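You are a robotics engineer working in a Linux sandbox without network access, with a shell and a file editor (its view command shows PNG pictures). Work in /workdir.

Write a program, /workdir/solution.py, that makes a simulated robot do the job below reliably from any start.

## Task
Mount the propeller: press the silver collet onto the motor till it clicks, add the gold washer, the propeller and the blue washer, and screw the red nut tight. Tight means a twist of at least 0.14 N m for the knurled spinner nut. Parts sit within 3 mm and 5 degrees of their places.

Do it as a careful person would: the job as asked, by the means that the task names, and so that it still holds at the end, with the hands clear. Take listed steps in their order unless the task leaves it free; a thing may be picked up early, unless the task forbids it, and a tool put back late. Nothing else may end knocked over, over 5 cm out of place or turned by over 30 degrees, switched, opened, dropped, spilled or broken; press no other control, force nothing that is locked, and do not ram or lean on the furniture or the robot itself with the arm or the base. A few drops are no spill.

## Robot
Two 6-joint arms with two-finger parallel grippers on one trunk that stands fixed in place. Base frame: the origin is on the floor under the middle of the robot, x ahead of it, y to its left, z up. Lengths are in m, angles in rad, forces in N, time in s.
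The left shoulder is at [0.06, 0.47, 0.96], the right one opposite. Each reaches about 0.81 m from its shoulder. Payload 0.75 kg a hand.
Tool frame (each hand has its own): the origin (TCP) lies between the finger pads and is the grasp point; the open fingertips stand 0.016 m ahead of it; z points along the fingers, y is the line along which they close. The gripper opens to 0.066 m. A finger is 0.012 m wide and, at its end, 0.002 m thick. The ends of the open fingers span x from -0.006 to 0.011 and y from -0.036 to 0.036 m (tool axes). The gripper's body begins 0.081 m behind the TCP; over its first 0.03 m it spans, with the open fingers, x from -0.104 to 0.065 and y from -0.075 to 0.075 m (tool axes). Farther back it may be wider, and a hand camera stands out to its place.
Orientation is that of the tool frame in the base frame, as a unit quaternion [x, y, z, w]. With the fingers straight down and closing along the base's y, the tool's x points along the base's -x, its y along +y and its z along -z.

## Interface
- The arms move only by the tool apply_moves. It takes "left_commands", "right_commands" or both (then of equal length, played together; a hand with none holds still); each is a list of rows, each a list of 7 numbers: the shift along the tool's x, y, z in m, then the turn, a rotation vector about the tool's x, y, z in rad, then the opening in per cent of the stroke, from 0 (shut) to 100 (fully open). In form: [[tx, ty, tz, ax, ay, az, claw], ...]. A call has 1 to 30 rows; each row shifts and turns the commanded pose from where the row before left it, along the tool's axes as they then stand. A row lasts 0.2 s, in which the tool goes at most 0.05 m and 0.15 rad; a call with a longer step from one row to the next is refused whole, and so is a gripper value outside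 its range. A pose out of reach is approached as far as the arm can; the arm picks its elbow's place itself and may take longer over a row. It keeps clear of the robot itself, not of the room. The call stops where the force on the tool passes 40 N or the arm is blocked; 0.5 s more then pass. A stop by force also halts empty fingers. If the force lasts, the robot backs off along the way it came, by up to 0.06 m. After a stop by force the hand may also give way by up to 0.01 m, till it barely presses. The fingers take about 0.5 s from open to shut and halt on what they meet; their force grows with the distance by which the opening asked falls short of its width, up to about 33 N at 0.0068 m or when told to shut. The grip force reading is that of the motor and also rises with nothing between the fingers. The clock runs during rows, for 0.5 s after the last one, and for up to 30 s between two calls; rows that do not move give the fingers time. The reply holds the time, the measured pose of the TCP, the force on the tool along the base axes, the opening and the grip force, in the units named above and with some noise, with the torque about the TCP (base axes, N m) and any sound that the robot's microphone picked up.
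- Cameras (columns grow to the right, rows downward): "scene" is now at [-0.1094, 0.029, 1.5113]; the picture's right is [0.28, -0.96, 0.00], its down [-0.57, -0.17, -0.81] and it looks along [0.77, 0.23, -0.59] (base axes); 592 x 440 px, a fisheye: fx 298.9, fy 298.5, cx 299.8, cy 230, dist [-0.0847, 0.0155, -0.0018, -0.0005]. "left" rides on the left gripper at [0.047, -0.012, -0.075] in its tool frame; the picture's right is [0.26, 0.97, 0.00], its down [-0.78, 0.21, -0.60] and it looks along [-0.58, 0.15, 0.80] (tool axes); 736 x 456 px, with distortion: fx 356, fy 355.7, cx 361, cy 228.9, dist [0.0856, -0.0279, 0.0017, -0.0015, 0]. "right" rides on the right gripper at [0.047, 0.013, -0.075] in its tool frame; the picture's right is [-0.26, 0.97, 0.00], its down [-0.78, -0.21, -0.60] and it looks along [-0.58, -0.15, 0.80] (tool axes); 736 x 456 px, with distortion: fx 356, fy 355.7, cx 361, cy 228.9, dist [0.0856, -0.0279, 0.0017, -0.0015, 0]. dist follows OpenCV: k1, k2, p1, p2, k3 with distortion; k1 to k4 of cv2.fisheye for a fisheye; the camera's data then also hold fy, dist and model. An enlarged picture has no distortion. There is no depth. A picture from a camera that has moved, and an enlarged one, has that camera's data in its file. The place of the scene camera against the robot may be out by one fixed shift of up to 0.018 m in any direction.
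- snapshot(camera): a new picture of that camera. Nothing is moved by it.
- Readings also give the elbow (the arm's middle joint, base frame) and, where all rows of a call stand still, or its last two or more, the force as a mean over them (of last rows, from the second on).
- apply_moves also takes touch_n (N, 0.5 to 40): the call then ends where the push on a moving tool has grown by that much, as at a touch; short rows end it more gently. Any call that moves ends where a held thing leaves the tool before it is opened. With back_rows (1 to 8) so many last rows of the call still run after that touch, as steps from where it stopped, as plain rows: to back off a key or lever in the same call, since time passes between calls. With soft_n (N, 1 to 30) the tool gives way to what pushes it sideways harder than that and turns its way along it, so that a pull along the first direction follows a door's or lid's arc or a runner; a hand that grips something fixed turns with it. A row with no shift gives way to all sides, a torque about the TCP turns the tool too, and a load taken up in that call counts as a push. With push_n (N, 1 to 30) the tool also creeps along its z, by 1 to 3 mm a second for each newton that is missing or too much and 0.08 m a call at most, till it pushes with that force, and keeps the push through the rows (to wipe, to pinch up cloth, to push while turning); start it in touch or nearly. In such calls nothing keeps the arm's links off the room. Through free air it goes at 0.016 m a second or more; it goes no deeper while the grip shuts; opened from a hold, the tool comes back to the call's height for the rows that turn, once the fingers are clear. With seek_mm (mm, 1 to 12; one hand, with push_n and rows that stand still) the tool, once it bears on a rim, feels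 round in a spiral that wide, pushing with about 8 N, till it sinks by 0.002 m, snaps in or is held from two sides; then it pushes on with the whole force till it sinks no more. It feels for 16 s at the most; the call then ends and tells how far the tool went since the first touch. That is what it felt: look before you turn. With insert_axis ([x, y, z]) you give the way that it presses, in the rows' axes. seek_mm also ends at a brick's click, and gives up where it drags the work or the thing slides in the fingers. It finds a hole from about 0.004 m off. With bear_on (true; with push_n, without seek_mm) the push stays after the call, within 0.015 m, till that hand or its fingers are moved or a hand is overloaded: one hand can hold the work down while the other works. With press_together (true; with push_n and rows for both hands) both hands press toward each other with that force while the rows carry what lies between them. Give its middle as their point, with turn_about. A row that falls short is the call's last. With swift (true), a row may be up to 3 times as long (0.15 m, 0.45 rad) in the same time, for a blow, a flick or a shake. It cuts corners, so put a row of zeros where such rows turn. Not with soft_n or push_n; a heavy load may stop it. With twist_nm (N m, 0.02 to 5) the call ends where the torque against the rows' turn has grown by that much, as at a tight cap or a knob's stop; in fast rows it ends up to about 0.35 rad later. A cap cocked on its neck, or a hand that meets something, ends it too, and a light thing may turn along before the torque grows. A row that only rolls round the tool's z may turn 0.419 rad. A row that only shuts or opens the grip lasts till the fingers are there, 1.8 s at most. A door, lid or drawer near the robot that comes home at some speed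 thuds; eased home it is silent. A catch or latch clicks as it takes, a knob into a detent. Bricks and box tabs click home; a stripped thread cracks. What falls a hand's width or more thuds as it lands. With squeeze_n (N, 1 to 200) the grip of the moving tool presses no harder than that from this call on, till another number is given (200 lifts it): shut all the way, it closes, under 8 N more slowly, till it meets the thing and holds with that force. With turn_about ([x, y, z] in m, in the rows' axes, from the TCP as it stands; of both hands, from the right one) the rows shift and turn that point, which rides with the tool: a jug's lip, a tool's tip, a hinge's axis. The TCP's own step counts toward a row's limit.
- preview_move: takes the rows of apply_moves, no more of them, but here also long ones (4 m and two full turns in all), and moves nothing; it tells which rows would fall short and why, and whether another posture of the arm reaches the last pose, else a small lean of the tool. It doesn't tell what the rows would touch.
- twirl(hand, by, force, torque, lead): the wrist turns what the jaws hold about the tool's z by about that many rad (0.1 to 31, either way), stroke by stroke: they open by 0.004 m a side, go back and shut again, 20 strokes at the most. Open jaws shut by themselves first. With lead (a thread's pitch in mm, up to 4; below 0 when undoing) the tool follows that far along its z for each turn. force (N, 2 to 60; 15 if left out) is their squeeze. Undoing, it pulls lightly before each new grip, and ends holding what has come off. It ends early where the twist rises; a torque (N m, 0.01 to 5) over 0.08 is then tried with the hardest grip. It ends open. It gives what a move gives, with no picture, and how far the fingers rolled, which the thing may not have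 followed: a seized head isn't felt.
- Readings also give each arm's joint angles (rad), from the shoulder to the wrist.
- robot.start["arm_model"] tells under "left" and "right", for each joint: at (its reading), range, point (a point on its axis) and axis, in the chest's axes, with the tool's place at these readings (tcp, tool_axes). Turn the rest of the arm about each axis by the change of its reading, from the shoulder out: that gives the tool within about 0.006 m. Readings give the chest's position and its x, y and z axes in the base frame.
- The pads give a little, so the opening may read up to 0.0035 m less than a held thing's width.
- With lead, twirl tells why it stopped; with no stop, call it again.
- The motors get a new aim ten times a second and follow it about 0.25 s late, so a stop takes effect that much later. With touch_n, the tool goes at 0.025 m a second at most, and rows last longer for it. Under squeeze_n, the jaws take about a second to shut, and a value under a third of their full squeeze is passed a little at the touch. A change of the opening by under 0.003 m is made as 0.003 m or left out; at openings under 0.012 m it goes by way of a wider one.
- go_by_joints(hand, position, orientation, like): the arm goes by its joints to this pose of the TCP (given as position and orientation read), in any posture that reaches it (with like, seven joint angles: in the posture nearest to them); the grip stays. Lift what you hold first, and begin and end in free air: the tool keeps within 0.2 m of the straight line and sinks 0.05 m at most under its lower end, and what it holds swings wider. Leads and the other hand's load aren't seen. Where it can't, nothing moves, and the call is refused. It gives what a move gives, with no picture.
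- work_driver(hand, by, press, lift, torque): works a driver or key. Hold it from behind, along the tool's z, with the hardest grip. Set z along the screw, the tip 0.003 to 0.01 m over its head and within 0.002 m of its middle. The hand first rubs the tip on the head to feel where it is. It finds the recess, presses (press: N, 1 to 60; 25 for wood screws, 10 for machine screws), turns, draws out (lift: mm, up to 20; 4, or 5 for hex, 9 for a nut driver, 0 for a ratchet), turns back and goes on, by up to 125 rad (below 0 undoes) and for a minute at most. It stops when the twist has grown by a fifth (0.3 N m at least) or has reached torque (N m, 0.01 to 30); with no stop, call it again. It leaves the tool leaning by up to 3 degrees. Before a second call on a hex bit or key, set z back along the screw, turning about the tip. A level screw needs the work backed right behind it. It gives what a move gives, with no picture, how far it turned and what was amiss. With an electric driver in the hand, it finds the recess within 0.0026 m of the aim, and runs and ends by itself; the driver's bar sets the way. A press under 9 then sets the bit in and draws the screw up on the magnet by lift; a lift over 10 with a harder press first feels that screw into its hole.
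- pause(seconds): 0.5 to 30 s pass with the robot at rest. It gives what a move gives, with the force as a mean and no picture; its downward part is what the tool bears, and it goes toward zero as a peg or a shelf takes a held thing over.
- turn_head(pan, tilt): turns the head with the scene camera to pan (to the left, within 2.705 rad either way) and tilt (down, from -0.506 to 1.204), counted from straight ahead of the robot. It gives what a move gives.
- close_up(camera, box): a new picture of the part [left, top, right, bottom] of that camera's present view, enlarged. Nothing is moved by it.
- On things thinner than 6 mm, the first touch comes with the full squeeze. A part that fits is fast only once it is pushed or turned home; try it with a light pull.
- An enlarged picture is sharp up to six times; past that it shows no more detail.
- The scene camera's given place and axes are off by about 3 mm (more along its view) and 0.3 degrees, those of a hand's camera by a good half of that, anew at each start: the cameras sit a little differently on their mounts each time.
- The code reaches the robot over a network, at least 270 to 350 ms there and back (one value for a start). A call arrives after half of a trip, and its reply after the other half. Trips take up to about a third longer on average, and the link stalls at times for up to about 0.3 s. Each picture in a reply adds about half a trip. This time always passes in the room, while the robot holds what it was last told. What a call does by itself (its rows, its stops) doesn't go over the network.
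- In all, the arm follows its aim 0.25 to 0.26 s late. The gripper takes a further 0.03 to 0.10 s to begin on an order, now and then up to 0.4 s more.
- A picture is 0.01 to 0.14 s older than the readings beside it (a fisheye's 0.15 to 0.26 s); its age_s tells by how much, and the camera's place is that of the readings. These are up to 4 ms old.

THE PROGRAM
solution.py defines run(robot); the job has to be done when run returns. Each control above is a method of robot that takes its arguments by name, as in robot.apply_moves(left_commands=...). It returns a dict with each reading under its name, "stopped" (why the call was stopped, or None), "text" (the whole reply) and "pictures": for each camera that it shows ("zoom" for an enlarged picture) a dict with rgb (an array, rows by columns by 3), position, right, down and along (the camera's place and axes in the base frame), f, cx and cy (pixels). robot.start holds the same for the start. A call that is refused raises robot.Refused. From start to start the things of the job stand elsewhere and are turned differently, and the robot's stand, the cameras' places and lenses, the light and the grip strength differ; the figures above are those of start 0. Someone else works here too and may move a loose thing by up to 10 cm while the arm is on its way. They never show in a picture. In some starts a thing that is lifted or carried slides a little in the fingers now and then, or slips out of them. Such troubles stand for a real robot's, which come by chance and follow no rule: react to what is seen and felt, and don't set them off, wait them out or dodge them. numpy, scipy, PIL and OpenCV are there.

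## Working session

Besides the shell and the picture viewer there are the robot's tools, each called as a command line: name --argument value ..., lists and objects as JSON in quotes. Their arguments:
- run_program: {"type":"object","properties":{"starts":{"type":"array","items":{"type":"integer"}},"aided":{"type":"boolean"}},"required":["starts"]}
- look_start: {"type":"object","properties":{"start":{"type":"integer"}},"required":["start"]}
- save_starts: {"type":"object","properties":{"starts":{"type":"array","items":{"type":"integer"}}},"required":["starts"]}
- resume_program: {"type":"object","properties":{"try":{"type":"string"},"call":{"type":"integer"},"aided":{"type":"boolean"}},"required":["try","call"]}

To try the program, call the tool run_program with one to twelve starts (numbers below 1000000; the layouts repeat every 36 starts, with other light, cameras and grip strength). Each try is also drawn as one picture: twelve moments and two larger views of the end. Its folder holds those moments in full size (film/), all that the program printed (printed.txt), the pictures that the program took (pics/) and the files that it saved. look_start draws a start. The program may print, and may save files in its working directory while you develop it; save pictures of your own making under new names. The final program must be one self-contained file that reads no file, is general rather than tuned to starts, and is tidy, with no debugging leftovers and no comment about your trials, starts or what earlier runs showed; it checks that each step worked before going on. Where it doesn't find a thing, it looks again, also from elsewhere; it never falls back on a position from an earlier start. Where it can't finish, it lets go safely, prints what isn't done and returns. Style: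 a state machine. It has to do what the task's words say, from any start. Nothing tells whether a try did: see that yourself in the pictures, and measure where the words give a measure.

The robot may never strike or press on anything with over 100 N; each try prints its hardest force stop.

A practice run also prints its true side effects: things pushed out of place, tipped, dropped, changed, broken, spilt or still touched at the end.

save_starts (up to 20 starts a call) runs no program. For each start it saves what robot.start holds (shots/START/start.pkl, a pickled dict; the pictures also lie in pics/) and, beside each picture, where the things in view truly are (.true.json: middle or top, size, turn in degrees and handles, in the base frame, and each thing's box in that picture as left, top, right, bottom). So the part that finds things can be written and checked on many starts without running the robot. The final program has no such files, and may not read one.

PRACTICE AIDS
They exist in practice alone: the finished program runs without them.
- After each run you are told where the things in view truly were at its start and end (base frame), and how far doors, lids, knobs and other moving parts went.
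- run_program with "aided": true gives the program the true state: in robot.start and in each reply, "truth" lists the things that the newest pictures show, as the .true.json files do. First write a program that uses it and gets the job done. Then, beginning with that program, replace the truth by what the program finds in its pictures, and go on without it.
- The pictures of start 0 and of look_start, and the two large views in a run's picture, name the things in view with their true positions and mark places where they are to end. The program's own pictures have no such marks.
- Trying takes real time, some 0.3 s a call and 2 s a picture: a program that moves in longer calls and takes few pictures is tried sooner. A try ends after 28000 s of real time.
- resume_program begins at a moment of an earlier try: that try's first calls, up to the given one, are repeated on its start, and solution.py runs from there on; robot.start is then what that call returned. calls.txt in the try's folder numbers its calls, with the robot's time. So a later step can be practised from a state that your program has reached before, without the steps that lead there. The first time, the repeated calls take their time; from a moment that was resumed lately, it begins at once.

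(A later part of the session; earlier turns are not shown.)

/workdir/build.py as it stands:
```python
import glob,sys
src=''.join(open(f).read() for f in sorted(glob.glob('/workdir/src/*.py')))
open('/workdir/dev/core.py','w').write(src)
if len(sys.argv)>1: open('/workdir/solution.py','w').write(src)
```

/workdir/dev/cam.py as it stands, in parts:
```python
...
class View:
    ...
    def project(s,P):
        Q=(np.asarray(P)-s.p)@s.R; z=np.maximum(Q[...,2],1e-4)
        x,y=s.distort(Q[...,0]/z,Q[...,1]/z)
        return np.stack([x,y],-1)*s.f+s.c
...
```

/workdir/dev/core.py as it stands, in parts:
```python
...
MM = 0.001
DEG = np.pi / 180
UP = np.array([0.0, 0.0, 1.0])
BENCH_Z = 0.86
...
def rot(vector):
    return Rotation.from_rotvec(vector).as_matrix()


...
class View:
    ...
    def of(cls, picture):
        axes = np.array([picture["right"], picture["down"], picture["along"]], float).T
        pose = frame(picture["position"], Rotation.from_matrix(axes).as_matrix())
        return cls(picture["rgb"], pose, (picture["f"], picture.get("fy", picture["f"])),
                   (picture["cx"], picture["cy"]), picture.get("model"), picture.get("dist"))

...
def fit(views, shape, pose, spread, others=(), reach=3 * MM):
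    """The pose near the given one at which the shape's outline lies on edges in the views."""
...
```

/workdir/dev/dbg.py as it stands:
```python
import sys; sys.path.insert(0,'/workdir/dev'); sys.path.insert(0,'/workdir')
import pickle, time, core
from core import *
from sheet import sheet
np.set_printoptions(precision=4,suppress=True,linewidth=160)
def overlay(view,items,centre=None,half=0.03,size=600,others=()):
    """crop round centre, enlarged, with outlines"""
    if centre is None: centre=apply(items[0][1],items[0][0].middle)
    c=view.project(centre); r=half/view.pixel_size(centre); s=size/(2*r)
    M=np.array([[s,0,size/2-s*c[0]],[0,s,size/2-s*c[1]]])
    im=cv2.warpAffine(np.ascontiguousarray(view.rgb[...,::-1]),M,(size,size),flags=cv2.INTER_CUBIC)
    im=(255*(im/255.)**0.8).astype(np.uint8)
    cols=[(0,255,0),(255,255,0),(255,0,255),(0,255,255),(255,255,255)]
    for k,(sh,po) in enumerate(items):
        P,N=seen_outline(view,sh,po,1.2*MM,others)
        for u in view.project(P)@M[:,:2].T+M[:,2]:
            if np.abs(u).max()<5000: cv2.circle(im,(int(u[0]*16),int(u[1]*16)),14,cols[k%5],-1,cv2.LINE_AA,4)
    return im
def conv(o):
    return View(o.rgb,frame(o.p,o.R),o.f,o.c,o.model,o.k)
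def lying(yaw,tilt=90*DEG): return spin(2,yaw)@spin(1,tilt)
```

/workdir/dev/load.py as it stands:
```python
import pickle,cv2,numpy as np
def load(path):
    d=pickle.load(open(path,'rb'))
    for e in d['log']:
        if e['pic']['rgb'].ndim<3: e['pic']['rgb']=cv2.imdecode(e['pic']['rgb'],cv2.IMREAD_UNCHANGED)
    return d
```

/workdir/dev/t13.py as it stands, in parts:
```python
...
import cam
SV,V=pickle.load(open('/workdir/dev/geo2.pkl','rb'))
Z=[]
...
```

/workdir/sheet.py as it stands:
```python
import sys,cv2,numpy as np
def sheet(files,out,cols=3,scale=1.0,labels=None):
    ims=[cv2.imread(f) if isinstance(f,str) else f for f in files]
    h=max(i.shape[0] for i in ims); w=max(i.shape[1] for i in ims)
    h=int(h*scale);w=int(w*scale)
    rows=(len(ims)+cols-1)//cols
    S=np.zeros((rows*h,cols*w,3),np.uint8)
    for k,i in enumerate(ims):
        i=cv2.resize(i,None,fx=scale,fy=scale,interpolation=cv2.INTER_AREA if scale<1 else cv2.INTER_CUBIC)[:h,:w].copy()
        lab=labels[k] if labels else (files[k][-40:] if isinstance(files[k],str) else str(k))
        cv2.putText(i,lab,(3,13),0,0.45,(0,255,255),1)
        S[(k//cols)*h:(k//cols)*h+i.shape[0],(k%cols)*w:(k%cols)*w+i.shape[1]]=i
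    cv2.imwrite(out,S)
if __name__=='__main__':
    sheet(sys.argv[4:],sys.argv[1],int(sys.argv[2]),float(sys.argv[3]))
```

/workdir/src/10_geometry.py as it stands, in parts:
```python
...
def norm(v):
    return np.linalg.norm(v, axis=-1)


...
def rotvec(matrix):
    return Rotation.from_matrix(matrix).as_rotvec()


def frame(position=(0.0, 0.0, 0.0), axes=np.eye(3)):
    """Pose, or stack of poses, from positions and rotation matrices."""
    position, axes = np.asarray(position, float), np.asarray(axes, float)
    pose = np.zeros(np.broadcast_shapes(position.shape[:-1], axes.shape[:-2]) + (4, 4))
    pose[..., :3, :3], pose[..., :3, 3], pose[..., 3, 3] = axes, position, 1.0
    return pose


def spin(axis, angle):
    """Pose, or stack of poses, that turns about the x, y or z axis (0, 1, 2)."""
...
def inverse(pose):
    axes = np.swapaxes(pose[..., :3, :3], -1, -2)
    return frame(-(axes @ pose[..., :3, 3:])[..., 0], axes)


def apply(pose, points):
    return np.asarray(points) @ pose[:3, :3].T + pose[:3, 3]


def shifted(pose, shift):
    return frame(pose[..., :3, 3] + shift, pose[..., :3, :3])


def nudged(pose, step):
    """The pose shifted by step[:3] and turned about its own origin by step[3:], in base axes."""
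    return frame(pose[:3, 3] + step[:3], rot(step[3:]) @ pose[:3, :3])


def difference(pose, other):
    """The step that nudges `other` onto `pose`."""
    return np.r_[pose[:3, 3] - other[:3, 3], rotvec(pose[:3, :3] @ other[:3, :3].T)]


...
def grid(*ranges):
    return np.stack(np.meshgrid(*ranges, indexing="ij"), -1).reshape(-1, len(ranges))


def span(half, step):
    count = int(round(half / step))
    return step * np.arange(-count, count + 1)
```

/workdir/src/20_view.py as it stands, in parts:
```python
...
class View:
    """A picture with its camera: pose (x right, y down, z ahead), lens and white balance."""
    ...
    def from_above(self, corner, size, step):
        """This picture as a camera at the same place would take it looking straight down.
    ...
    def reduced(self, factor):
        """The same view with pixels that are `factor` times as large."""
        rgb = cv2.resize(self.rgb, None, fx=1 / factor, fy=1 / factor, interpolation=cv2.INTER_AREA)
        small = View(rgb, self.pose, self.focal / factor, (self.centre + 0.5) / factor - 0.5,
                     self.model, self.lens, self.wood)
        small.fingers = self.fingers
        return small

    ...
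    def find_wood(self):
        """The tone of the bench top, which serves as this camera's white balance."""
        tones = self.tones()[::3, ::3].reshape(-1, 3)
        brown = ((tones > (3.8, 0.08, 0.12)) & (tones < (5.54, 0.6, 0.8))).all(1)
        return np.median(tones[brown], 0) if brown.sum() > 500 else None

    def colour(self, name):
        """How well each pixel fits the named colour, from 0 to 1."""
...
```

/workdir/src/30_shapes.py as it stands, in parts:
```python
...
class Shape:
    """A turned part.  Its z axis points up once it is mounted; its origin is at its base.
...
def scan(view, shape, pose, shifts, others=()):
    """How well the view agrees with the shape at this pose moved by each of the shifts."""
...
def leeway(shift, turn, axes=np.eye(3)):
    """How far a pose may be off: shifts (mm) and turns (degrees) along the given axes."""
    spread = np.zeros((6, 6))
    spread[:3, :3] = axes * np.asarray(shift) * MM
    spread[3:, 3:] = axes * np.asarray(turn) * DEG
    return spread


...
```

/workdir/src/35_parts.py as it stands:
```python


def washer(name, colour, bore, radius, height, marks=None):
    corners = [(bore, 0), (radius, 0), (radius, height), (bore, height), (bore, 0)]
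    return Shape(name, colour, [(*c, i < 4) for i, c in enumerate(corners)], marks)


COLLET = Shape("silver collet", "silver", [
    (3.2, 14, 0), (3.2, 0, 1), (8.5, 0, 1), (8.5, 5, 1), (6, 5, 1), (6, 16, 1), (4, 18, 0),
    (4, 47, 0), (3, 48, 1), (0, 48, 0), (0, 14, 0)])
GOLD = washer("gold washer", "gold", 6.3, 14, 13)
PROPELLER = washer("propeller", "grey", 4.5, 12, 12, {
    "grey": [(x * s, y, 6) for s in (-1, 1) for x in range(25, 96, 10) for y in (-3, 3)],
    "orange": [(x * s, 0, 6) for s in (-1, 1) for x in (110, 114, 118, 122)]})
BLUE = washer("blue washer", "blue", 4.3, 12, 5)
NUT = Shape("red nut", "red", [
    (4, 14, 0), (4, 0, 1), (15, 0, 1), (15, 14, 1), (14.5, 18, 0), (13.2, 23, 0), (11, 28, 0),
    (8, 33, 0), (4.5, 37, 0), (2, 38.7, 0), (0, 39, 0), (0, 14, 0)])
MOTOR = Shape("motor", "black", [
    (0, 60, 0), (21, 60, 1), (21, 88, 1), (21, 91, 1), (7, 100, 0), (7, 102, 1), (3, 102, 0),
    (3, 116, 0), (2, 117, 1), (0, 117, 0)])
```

View /workdir/v/a.png

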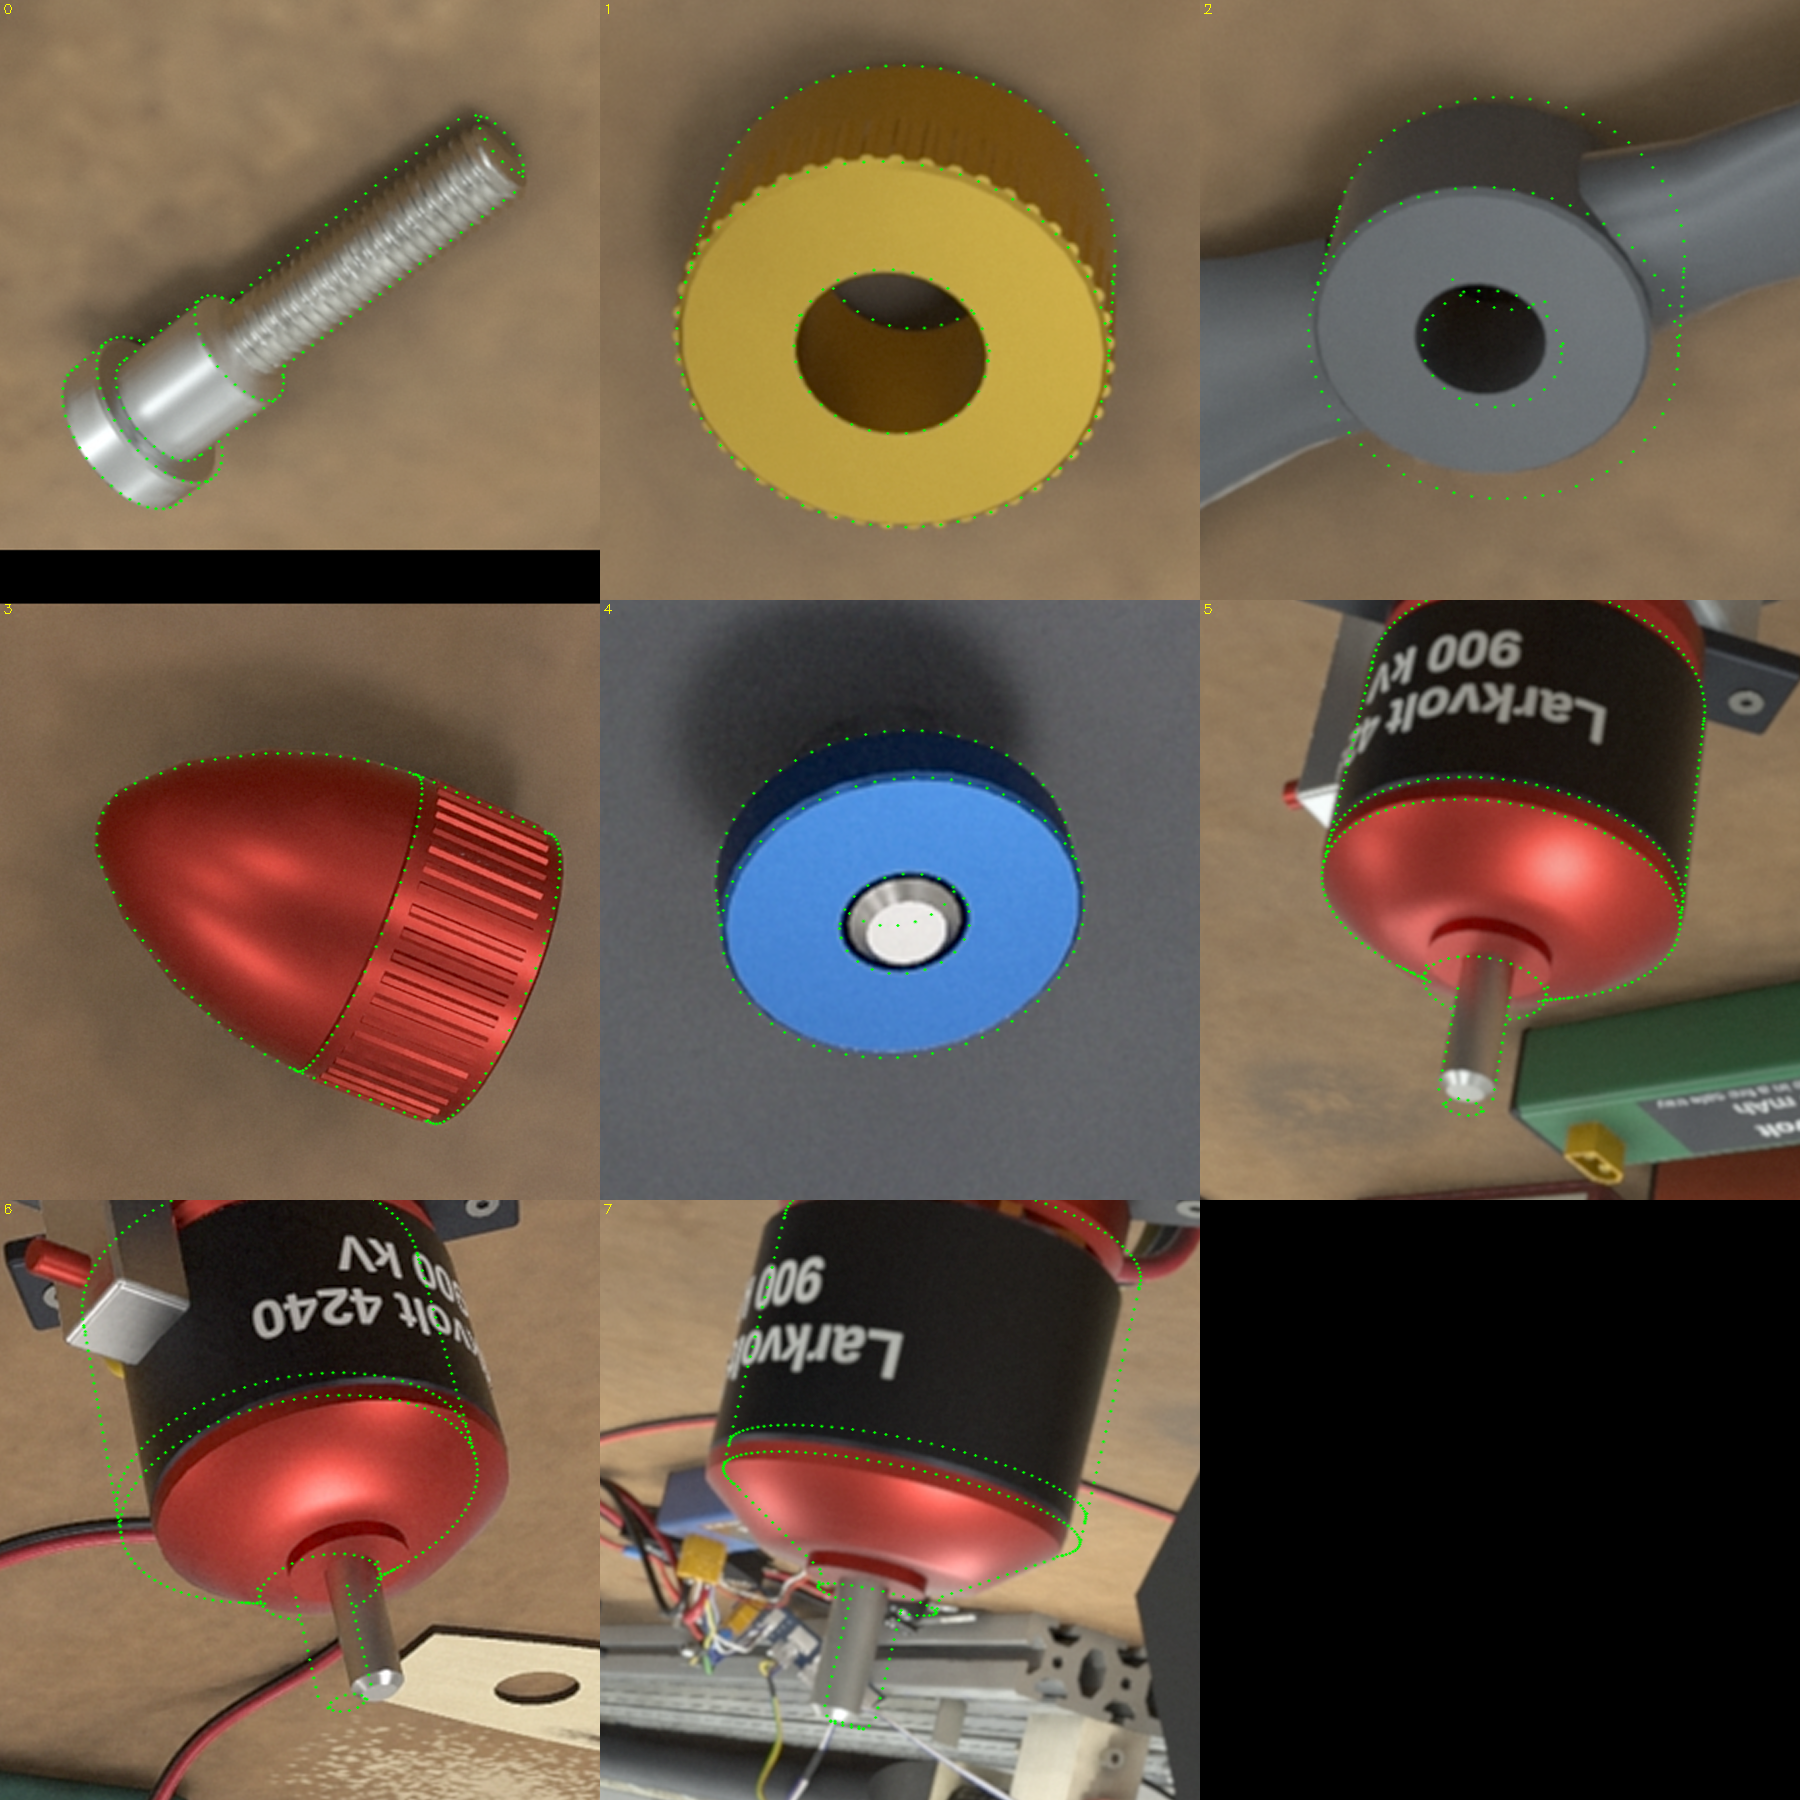

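```bash
cd /workdir; sed -i 's/PROPELLER = washer("propeller", "grey", 4.5, 12, 12/PROPELLER = washer("propeller", "grey", 4.3, 11, 12/' src/35_parts.py
cat > src/40_bench.py <<'E'


# ---------------------------------------------------------------- the map of the bench

def on_bench(pose, rays):
    """Where rays, given in a camera's axes, meet the bench top (x, y)."""
    rays = rays @ pose[:3, :3].T
    return pose[:2, 3] + rays[:, :2] * ((BENCH_Z - pose[2, 3]) / rays[:, 2:])


def rays_to(pose, spots):
    return apply(inverse(pose), np.c_[spots, np.full(len(spots), BENCH_Z)])


def grain(top):
    """The fine pattern of the bare wood in a view from above, and where the wood is bare."""
    bare = cv2.erode((top.colour("wood") > 0.5).astype(np.float32), np.ones((7, 7)))

    def blur(image, sigma):
        return (cv2.GaussianBlur(image * bare, (0, 0), sigma)
                / (cv2.GaussianBlur(bare, (0, 0), sigma) + 1e-4))

    light = np.log(top.rgb.sum(2, dtype=np.float32) + 3)
    detail = blur(light, 0.9) - blur(light, 4)
    return np.clip(detail / (np.sqrt(blur(detail ** 2, 5)) + 0.003), -2, 2) * bare, bare


class BenchMap:
    """The head camera's enlarged pictures, joined into one view from above."""

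    CORNER = np.array([0.15, -0.55])
    SIZE = (700, 1200)

    def __init__(self, tiles):
        self.tiles = tiles
        self.camera = tiles[0].pose
        self.grain = np.zeros(self.SIZE, np.float32)
        bare, count = np.zeros_like(self.grain), np.zeros_like(self.grain)
        colours = np.zeros(self.SIZE + (3,), np.float32)
        for tile in tiles:
            self.top = tile.from_above(self.CORNER, self.SIZE, MM)
            pattern, weight = grain(self.top)
            self.grain += pattern
            bare += weight
            colours += self.top.rgb * self.top.valid[..., None]
            count += self.top.valid
        self.grain /= np.maximum(bare, 1)
        self.bare = bare > 0
        self.top.rgb = (colours / np.maximum(count, 1)[..., None]).astype(np.uint8)
        self.top.valid, self.top.maps = count > 0, {}

    def cell(self, points):
        cells = np.rint((np.asarray(points)[..., :2] - self.CORNER) / MM).astype(int)
        return np.clip(cells, 0, np.array(self.SIZE) - 1)

    def match(self, view, half, reach, stride):
        """Patches of grain in the view: their rays, their places on the map and their likeness."""
        low, high = self.cell(view.eye - 0.36), self.cell(view.eye + 0.36)
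        if (high - low).min() < 60:
            return np.zeros((0, 3)), np.zeros((0, 2)), np.zeros(0)
        corner = self.CORNER + low * MM
        pattern, bare = grain(view.from_above(corner, high - low, MM))
        side = 2 * half + 1
        share = cv2.blur(bare, (side, side))
        known = np.pad(self.grain, reach + half)[low[0]:, low[1]:]
        found = []
        for i, j in grid(*(np.arange(half, n - half, stride) for n in high - low)):
            if share[i, j] < 0.7:
                continue
            patch = pattern[i - half:i + half + 1, j - half:j + half + 1]
            window = known[i:i + side + 2 * reach, j:j + side + 2 * reach]
            likeness = cv2.matchTemplate(window, patch, cv2.TM_CCORR) / patch.size
            a, b = np.unravel_index(likeness.argmax(), likeness.shape)
            if 0 < a < 2 * reach and 0 < b < 2 * reach and likeness[a, b] > 0.12:
                found.append((i, j, i + a - reach + summit(*likeness[a - 1:a + 2, b]),
                              j + b - reach + summit(*likeness[a, b - 1:b + 2])))
        found = np.reshape(found, (-1, 4)) * MM + np.tile(corner, 2)
        return rays_to(view.pose, found[:, :2]), found[:, 2:]

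    def place(self, view, rough):
        """Correct the view's pose by the grain; gives the matches that agree, or None."""
        start = view.pose
        stages = [(16, 50, 20, 1.0)] * rough + [(12, 8, 16, 0.5), (10, 3, 12, 0.3)]
        for half, reach, stride, tolerance in stages:
            rays, spots = self.match(view, half, reach, stride)
            if reach > 10 and len(spots):
                agree = consensus(on_bench(view.pose, rays), spots)
                rays, spots = rays[agree], spots[agree]
            if len(spots) < 6:
                view.pose = start
                return None
            pose = view.pose

            def misfit(step):
                errors = (on_bench(nudged(pose, step), rays) - spots) / (tolerance * MM)
                return np.r_[errors.ravel(), step[:3] / 0.02, step[3:] / 0.08]

            step = least_squares(misfit, np.zeros(6), loss="cauchy", x_scale=[MM] * 3 + [0.005] * 3).x
            view.pose = nudged(pose, step)
        agree = norm(on_bench(view.pose, rays) - spots) < 0.6 * MM
        if agree.sum() < max(25, 0.4 * len(spots)):
            view.pose = start
            return None
        return rays[agree], spots[agree]


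def summit(before, at, after):
    return 0.5 * (before - after) / (before - 2 * at + after - 1e-9)


def consensus(expected, spots):
    """The largest group of matches that are displaced alike."""
    shift, apart = spots - expected, norm(expected[:, None] - expected)
    alike = norm(shift[:, None] - shift) < 1.5 * MM + 0.1 * apart
    neighbours = (alike & (apart < 0.08)).sum(1)
    return alike[neighbours.argmax()] & (neighbours >= 3)
E
sed -i 's/return np.zeros((0, 3)), np.zeros((0, 2)), np.zeros(0)/return np.zeros((0, 3)), np.zeros((0, 2))/; s/their rays, their places on the map and their likeness/their rays, and their places on the map/' src/40_bench.py
cat > src/50_kinematics.py <<'E'


# ---------------------------------------------------------------- kinematics and calibration

UPPER_ARM, FOREARM, HAND_LENGTH = 0.3059, 0.3, 0.1997
JOINT_LOW = np.array([-2.9, -1.5, 0.22, -2.9, 0.25, -2.95])
JOINT_HIGH = np.array([2.9, 1.35, 2.6, 2.9, 1.98, 2.95])


def links(shoulder, angles):
    """Elbow and wrist positions and the tool's pose for (a stack of) joint angles."""
    a = np.moveaxis(angles, -1, 0)
    elbow = frame(shoulder) @ spin(2, a[0]) @ spin(1, a[1]) @ frame(UPPER_ARM * UP)
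    wrist = elbow @ spin(1, a[2]) @ frame(FOREARM * UP)
    tool = wrist @ spin(2, a[3]) @ spin(1, a[4]) @ spin(2, a[5]) @ frame(HAND_LENGTH * UP)
    return elbow[..., :3, 3], wrist[..., :3, 3], tool


def forward(shoulder, angles):
    return links(shoulder, angles)[2]


def solve(shoulder, tool):
    """Joint angles, elbow up, for (a stack of) tool poses; a straight elbow if out of reach."""
    x, y, z = np.moveaxis(tool[..., :3, 3] - HAND_LENGTH * tool[..., :3, 2] - shoulder, -1, 0)
    cosine = (x * x + y * y + z * z - UPPER_ARM ** 2 - FOREARM ** 2) / (2 * UPPER_ARM * FOREARM)
    waist, elbow = np.arctan2(y, x), np.arccos(np.clip(cosine, -1, 1))
    pitch = (np.arctan2(np.hypot(x, y), z)
             - np.arctan2(FOREARM * np.sin(elbow), UPPER_ARM + FOREARM * np.cos(elbow)))
    w = spin(1, -pitch - elbow) @ spin(2, -waist) @ tool
    return np.stack([waist, pitch, elbow, np.arctan2(w[..., 1, 2], w[..., 0, 2]),
                     np.arccos(np.clip(w[..., 2, 2], -1, 1)),
                     np.arctan2(w[..., 2, 1], -w[..., 2, 0])], -1)


def slack(angles):
    """How far the joints are from the nearest end of their working range."""
    return np.minimum(angles - JOINT_LOW, JOINT_HIGH - angles).min(-1)


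class ArmModel:
    """Where the hand truly is, given the joint readings.

    Its errors are six joint offsets, a shift and turn of the camera on its mount and a shift
    of the shoulder.  What the newest picture still shows beyond these is kept as `rest`.
    """

    PRIOR = np.r_[[1.5 * DEG] * 3, [3.5 * DEG] * 3, [1.2 * MM] * 3, [0.2 * DEG] * 3, [0.7 * MM] * 3]
    NOISE = np.r_[[0.3 * MM] * 3, [0.08 * DEG] * 3]

    def __init__(self, shoulder, mount):
        self.shoulder, self.mount = shoulder, mount
        self.errors, self.rest = np.zeros(15), np.zeros(6)
        self.sightings = []

    def camera_with(self, errors, angles):
        tool = forward(self.shoulder + errors[12:], angles + errors[:6])
        return tool @ nudged(self.mount, errors[6:12])

    def tool(self, angles):
        tool = forward(self.shoulder + self.errors[12:], angles + self.errors[:6])
        return frame(tool[..., :3, 3] + self.rest[:3], rot(self.rest[3:]) @ tool[..., :3, :3])

    def camera(self, angles):
        return self.tool(angles) @ nudged(self.mount, self.errors[6:12])

    def angles(self, tool):
        """The joint readings at which the hand is truly at this pose."""
        tool = frame(tool[..., :3, 3] - self.rest[:3], rot(-self.rest[3:]) @ tool[..., :3, :3])
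        return solve(self.shoulder + self.errors[12:], tool) - self.errors[:6]

    def room(self, angles):
        """The joints' slack, as read and in truth."""
        return np.minimum(slack(angles), (angles + self.errors[:6] - JOINT_LOW)[..., [2, 4]].min(-1))

    def learn(self, angles, camera):
        """Take in one more sighting of the camera's true pose."""
        self.sightings.append((angles, camera))
        readings, seen = (np.array(column) for column in zip(*self.sightings[-40:]))

        def misfit(scaled):
            cameras = self.camera_with(scaled * self.PRIOR, readings)
            turns = rotvec(cameras[:, :3, :3] @ np.swapaxes(seen[:, :3, :3], 1, 2))
            gaps = np.c_[cameras[:, :3, 3] - seen[:, :3, 3], turns]
            return np.r_[(gaps / self.NOISE).ravel(), scaled]

        self.errors = least_squares(misfit, self.errors / self.PRIOR, loss="soft_l1",
                                    f_scale=2, max_nfev=12).x * self.PRIOR
        self.rest = np.zeros(6)
        tool = camera @ inverse(nudged(self.mount, self.errors[6:12]))
        self.rest = difference(tool, self.tool(angles))


HEAD_PRIOR = np.r_[[10 * MM] * 3, [0.3 * DEG] * 3]


def calibrate(head, models, shots):
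    """Solve for the head camera's error and the arms' errors together.

    Each shot is (model, joint readings, located pose, rays of the hand camera, the same spots
    as rays of the head camera).  Gives the head camera's correction and each shot's pose.
    """
    shots = [(m, q, pose, a[::len(a) // 60 + 1], b[::len(a) // 60 + 1]) for m, q, pose, a, b in shots]
    first = 6 + 15 * len(models)

    def unpack(x):
        errors = x[6:first].reshape(-1, 15) * ArmModel.PRIOR
        poses = [nudged(shot[2], step * ArmModel.NOISE) for shot, step in zip(shots, x[first:].reshape(-1, 6))]
        return x[:6] * HEAD_PRIOR, errors, poses

    def misfit(x):
        correction, errors, poses = unpack(x)
        true_head, terms = nudged(head, correction), [x[:first]]
        for (model, angles, _, own, theirs), pose in zip(shots, poses):
            terms.append((on_bench(pose, own) - on_bench(true_head, theirs)).ravel() / (0.25 * MM))
            expected = model.camera_with(errors[models.index(model)], angles)
            terms.append(difference(pose, expected) / ArmModel.NOISE)
        return np.concatenate(terms)

    result = least_squares(misfit, np.zeros(first + 6 * len(shots)), method="lm", max_nfev=600)
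    correction, errors, poses = unpack(result.x)
    for model, own in zip(models, errors):
        model.errors = own
    return correction, poses
E
python3 build.py
cat > dev/t14.py <<'E'
from dbg import *
from load import load
def prep(s,verbose=True):
    d=load(f'/workdir/runs/007_start{s}/log.pkl'); st=d['start']; L=d['log']
    wide=View.of(L[0]['pic']); tiles=[View.of(e['pic']) for e in L[1:9]]
    t0=time.time()
    wood=np.median([w for w in (t.find_wood() for t in tiles) if w is not None],0)
    for t in tiles: t.wood=wood
    B=BenchMap(tiles); t1=time.time()
    models={}
    for h,sg in(('left',1),('right',-1)):
        tool=frame(st[h+'_position'],Rotation.from_quat(st[h+'_orientation']).as_matrix())
        models[h]=ArmModel(np.array(st['chest position'])+(0.06,sg*0.47,0),inverse(tool)@View.of(st['pictures'][h]).pose)
    shots=[];views=[]
    for e in L[9:]:
        v=View.of(e['pic']); v.wood=v.find_wood(); m=models[e['cam']]
        q=solve(m.shoulder,v.pose@inverse(m.mount)); p0=v.pose
        r=B.place(v,True)
        if verbose: print(e['cam'],q.round(2),None if r is None else len(r[0]),(difference(v.pose,p0)*[1e3,1e3,1e3,57.3,57.3,57.3]).round(1))
        if r: shots.append((m,q,v.pose,r[0],rays_to(B.camera,r[1]))); views.append(v)
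    t2=time.time()
    c,poses=calibrate(B.camera,list(models.values()),shots); t3=time.time()
    for t in tiles: t.pose=nudged(t.pose,c)
    for v,p in zip(views,poses): v.pose=p
    B=BenchMap(tiles)
    print(s,'head',(c*[1e3,1e3,1e3,57.3,57.3,57.3]).round(2),'t',round(t1-t0,1),round(t2-t1,1),round(t3-t2,1),len(shots),wood)
    if verbose:
        for m in models.values(): print((m.errors*np.r_[[57.3]*6,[1e3]*3,[57.3]*3,[1e3]*3]).round(1))
        for sh,p in zip(shots,poses): print((difference(p,sh[0].camera(sh[1]))*[1e3,1e3,1e3,57.3,57.3,57.3]).round(2))
    truth={}
    for e in L:
        T=e['truth']; T=T['things'] if isinstance(T,dict) else T
        for t in T or []: truth[t['name']]=t
    return B,views,truth
if __name__=='__main__':
    out={}
    for s in range(12):
        B,views,truth=prep(s,s<2); 
        for v in views: v.maps={}
        B.top.maps={}
        pickle.dump((B,views,truth),open(f'/workdir/dev/prep{s}.pkl','wb'))
E
cd dev; time python3 t14.py
```

```text
left [-0.57  0.18  1.4  -0.01  1.57 -0.5 ] 337 [14.8  7.3  6.4  2.1  3.6 -2.4]
left [-0.91  0.44  1.09 -0.    1.32  0.6 ] 208 [17.3  5.9  3.3  3.5  2.4 -2.4]
left [-0.59  0.31  1.39 -0.    0.95 -1.3 ] 260 [14.3  5.1 -3.   3.1  2.9 -2.2]
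right [0.56 0.17 1.41 0.01 1.57 0.5 ] 500 [ 3.5 -6.1  4.9  3.   0.6  0.9]
right [ 0.91  0.44  1.08  0.01  1.32 -0.6 ] 246 [ 4.  -3.8  1.7  2.2  0.8  0.9]
right [0.59 0.31 1.4  0.01 0.95 1.29] 455 [ 5.3 -8.1  7.4  2.1  0.3  0.2]
0 head [ -3.91   1.06 -11.15  -0.26  -0.07   0.91] t 3.1 4.6 1.6 6 [5.0655 0.2363 0.3384]
[ 0.9  0.6 -0.1 -0.2  3.5  2.3 -0.3  0.4 -0.7  0.   0.  -0.   0.3  0.1  0.1]
[-0.1 -0.3  0.7  2.6 -1.4 -2.  -1.   1.  -1.8  0.1  0.  -0.  -0.3 -0.1  0.1]
[ 0.07 -0.05 -0.09  0.02 -0.05  0.01]
[ 0.06  0.04 -0.02  0.01  0.04 -0.01]
[-0.08  0.03  0.13 -0.01  0.03 -0.02]
[0.16 0.09 0.02 0.04 0.   0.  ]
[-0.01  0.02 -0.27 -0.04 -0.03  0.04]
[-0.2  -0.12  0.28 -0.02  0.01 -0.06]
left [-0.57  0.16  1.42 -0.01  1.57 -0.51] 441 [19.6  4.9  5.2  3.3 -0.4 -3.2]
left [-0.92  0.44  1.08  0.    1.32  0.59] 324 [21.5  2.2  5.9  3.4 -2.2 -2.9]
left [-0.59  0.31  1.39 -0.01  0.95 -1.29] 316 [19.6  0.3  1.4  4.  -1.1 -3.4]
right [0.55 0.17 1.4  0.01 1.57 0.49] 623 [18.7 -9.4  5.4 -1.2 -0.7  4.7]
right [ 0.91  0.44  1.07  0.    1.33 -0.6 ] 287 [22.1 -4.1  8.2 -1.4 -1.8  4.5]
right [0.59 0.31 1.4  0.01 0.95 1.29] 449 [17.6 -4.7  2.3 -2.8 -2.   4.4]
1 head [-11.61   0.36 -10.77   0.13   0.1   -0.07] t 3.3 5.1 1.4 6 [5.0651 0.2277 0.3202]
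[-1.   0.8 -1.1  3.   1.7  2.4  0.6 -1.5 -0.6  0.   0.1  0.   0.  -0.3  0.1]
[ 0.7 -0.3  0.  -1.2  0.3 -4.  -0.1 -0.   0.7  0.  -0.1 -0.   0.1  0.3 -0.1]
[-0.07 -0.18  0.03  0.06  0.02 -0.02]
[ 0.09  0.03 -0.14  0.    0.01  0.  ]
[-0.02  0.09  0.14 -0.03 -0.03  0.01]
[-0.09  0.06 -0.05 -0.03  0.07 -0.  ]
[-0.01 -0.01  0.26  0.07  0.   -0.02]
[ 0.11  0.01 -0.22 -0.01 -0.05  0.03]
2 head [  1.86   3.19 -10.79  -0.08   0.1    0.22] t 3.1 4.7 1.2 6 [4.8707 0.2678 0.3529]
3 head [  4.17  -4.73 -15.48   0.07  -0.01  -0.15] t 2.9 4.5 1.4 6 [4.9072 0.2829 0.362 ]
4 head [  8.4    3.96 -12.38  -0.11   0.12  -0.45] t 2.9 4.3 1.2 6 [4.799  0.2109 0.2926]
5 head [  9.84   1.01 -10.6   -0.06   0.01   0.01] t 3.5 4.6 1.2 6 [4.6715 0.2554 0.3886]
6 head [  1.43  -8.2  -13.66  -0.17   0.1   -0.12] t 3.2 4.9 1.5 6 [4.8837 0.2686 0.3709]
7 head [ 6.61  6.74 -9.3   0.09  0.1  -0.04] t 3.2 4.5 1.2 6 [4.8246 0.1875 0.2352]
8 head [10.3   0.61 -8.04 -0.09  0.08 -0.3 ] t 3.0 4.4 1.6 6 [4.8609 0.2489 0.3126]
9 head [ -3.87   2.16 -11.58  -0.1    0.1   -0.38] t 2.9 5.3 1.3 6 [4.9547 0.2578 0.3582]
10 head [ -0.53  -5.47 -11.81  -0.08  -0.2    0.43] t 2.9 4.6 1.2 6 [4.913  0.2579 0.373 ]
11 head [10.51  5.39 -9.71  0.11  0.05 -0.28] t 2.9 4.3 1.2 6 [4.7352 0.2301 0.285 ]
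real	2m24.196s
user	2m54.769s
sys	0m8.607s
```

```bash
cd /workdir; cat > dev/t15.py <<'E'
from dbg import *
import cam
SV,V=pickle.load(open('/workdir/dev/geo2.pkl','rb'))
Z=[];W=[]
for t,v,z in V:
    w=conv(v); z=conv(z); z.wood=w.wood=w.find_wood(); Z.append(z); W.append(w)
M=Shape("motor", "black", [
    (0, 60, 0), (21, 60, 1), (21, 88, 1), (21, 90, 1), (7, 98.5, 1), (7, 100, 1), (3, 100, 0),
    (3, 115, 0), (2, 116, 1), (0, 116, 0)])
sh=grid(span(.012,.001),span(.012,.001),span(.005,.001))
p=frame((0.5,0.05,0.86))
s=sum(scan(Z[k].reduced(3),M,p,sh) for k in(3,8)); p=shifted(p,sh[s.argmax()])
f=fit([Z[3],Z[8]],M,p,leeway((2,2,2),(0.01,0.01,.01)));print(f)
ims=[]
for k in(3,8): ims.append(overlay(Z[k],[(M,f.pose)],centre=f.pose[:3,3]+[0,0,0.09],half=0.035,size=800))
# side rectification
c=f.pose[:3,3].copy(); c[2]=0.86
def top(v,h):
    g=grid(np.arange(-.07,.07,.0002),np.arange(-.07,.07,.0002)); P=c+np.c_[-g[:,0],-g[:,1],np.full(len(g),h)]
    im=cv2.remap(v.rgb[...,::-1],v.project(P).reshape(700,700,2).astype(np.float32),None,cv2.INTER_CUBIC)
    for k in range(0,700,50): cv2.line(im,(k,0),(k,700),(0,255,0)); cv2.line(im,(0,k),(700,k),(0,255,0))
    return im
S=[conv(s) for s in SV]
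s=max(S,key=lambda v:-norm(v.project(c+[0,0,.04])-(296,296)))
ims+= [top(s,0.008),top(W[8],0.008),top(s,0.05),top(W[8],0.085)]
sheet(ims,'/workdir/v/a.png',2,0.85)
E
cd dev; python3 t15.py
```

```text
Fit(pose=array([[ 1.    ,  0.    , -0.    ,  0.5014],
       [ 0.    ,  1.    ,  0.    ,  0.0495],
       [ 0.    , -0.    ,  1.    ,  0.8621],
       [ 0.    ,  0.    ,  0.    ,  1.    ]]), support=0.6306628714313418, colour=0.4090299606323242)
```

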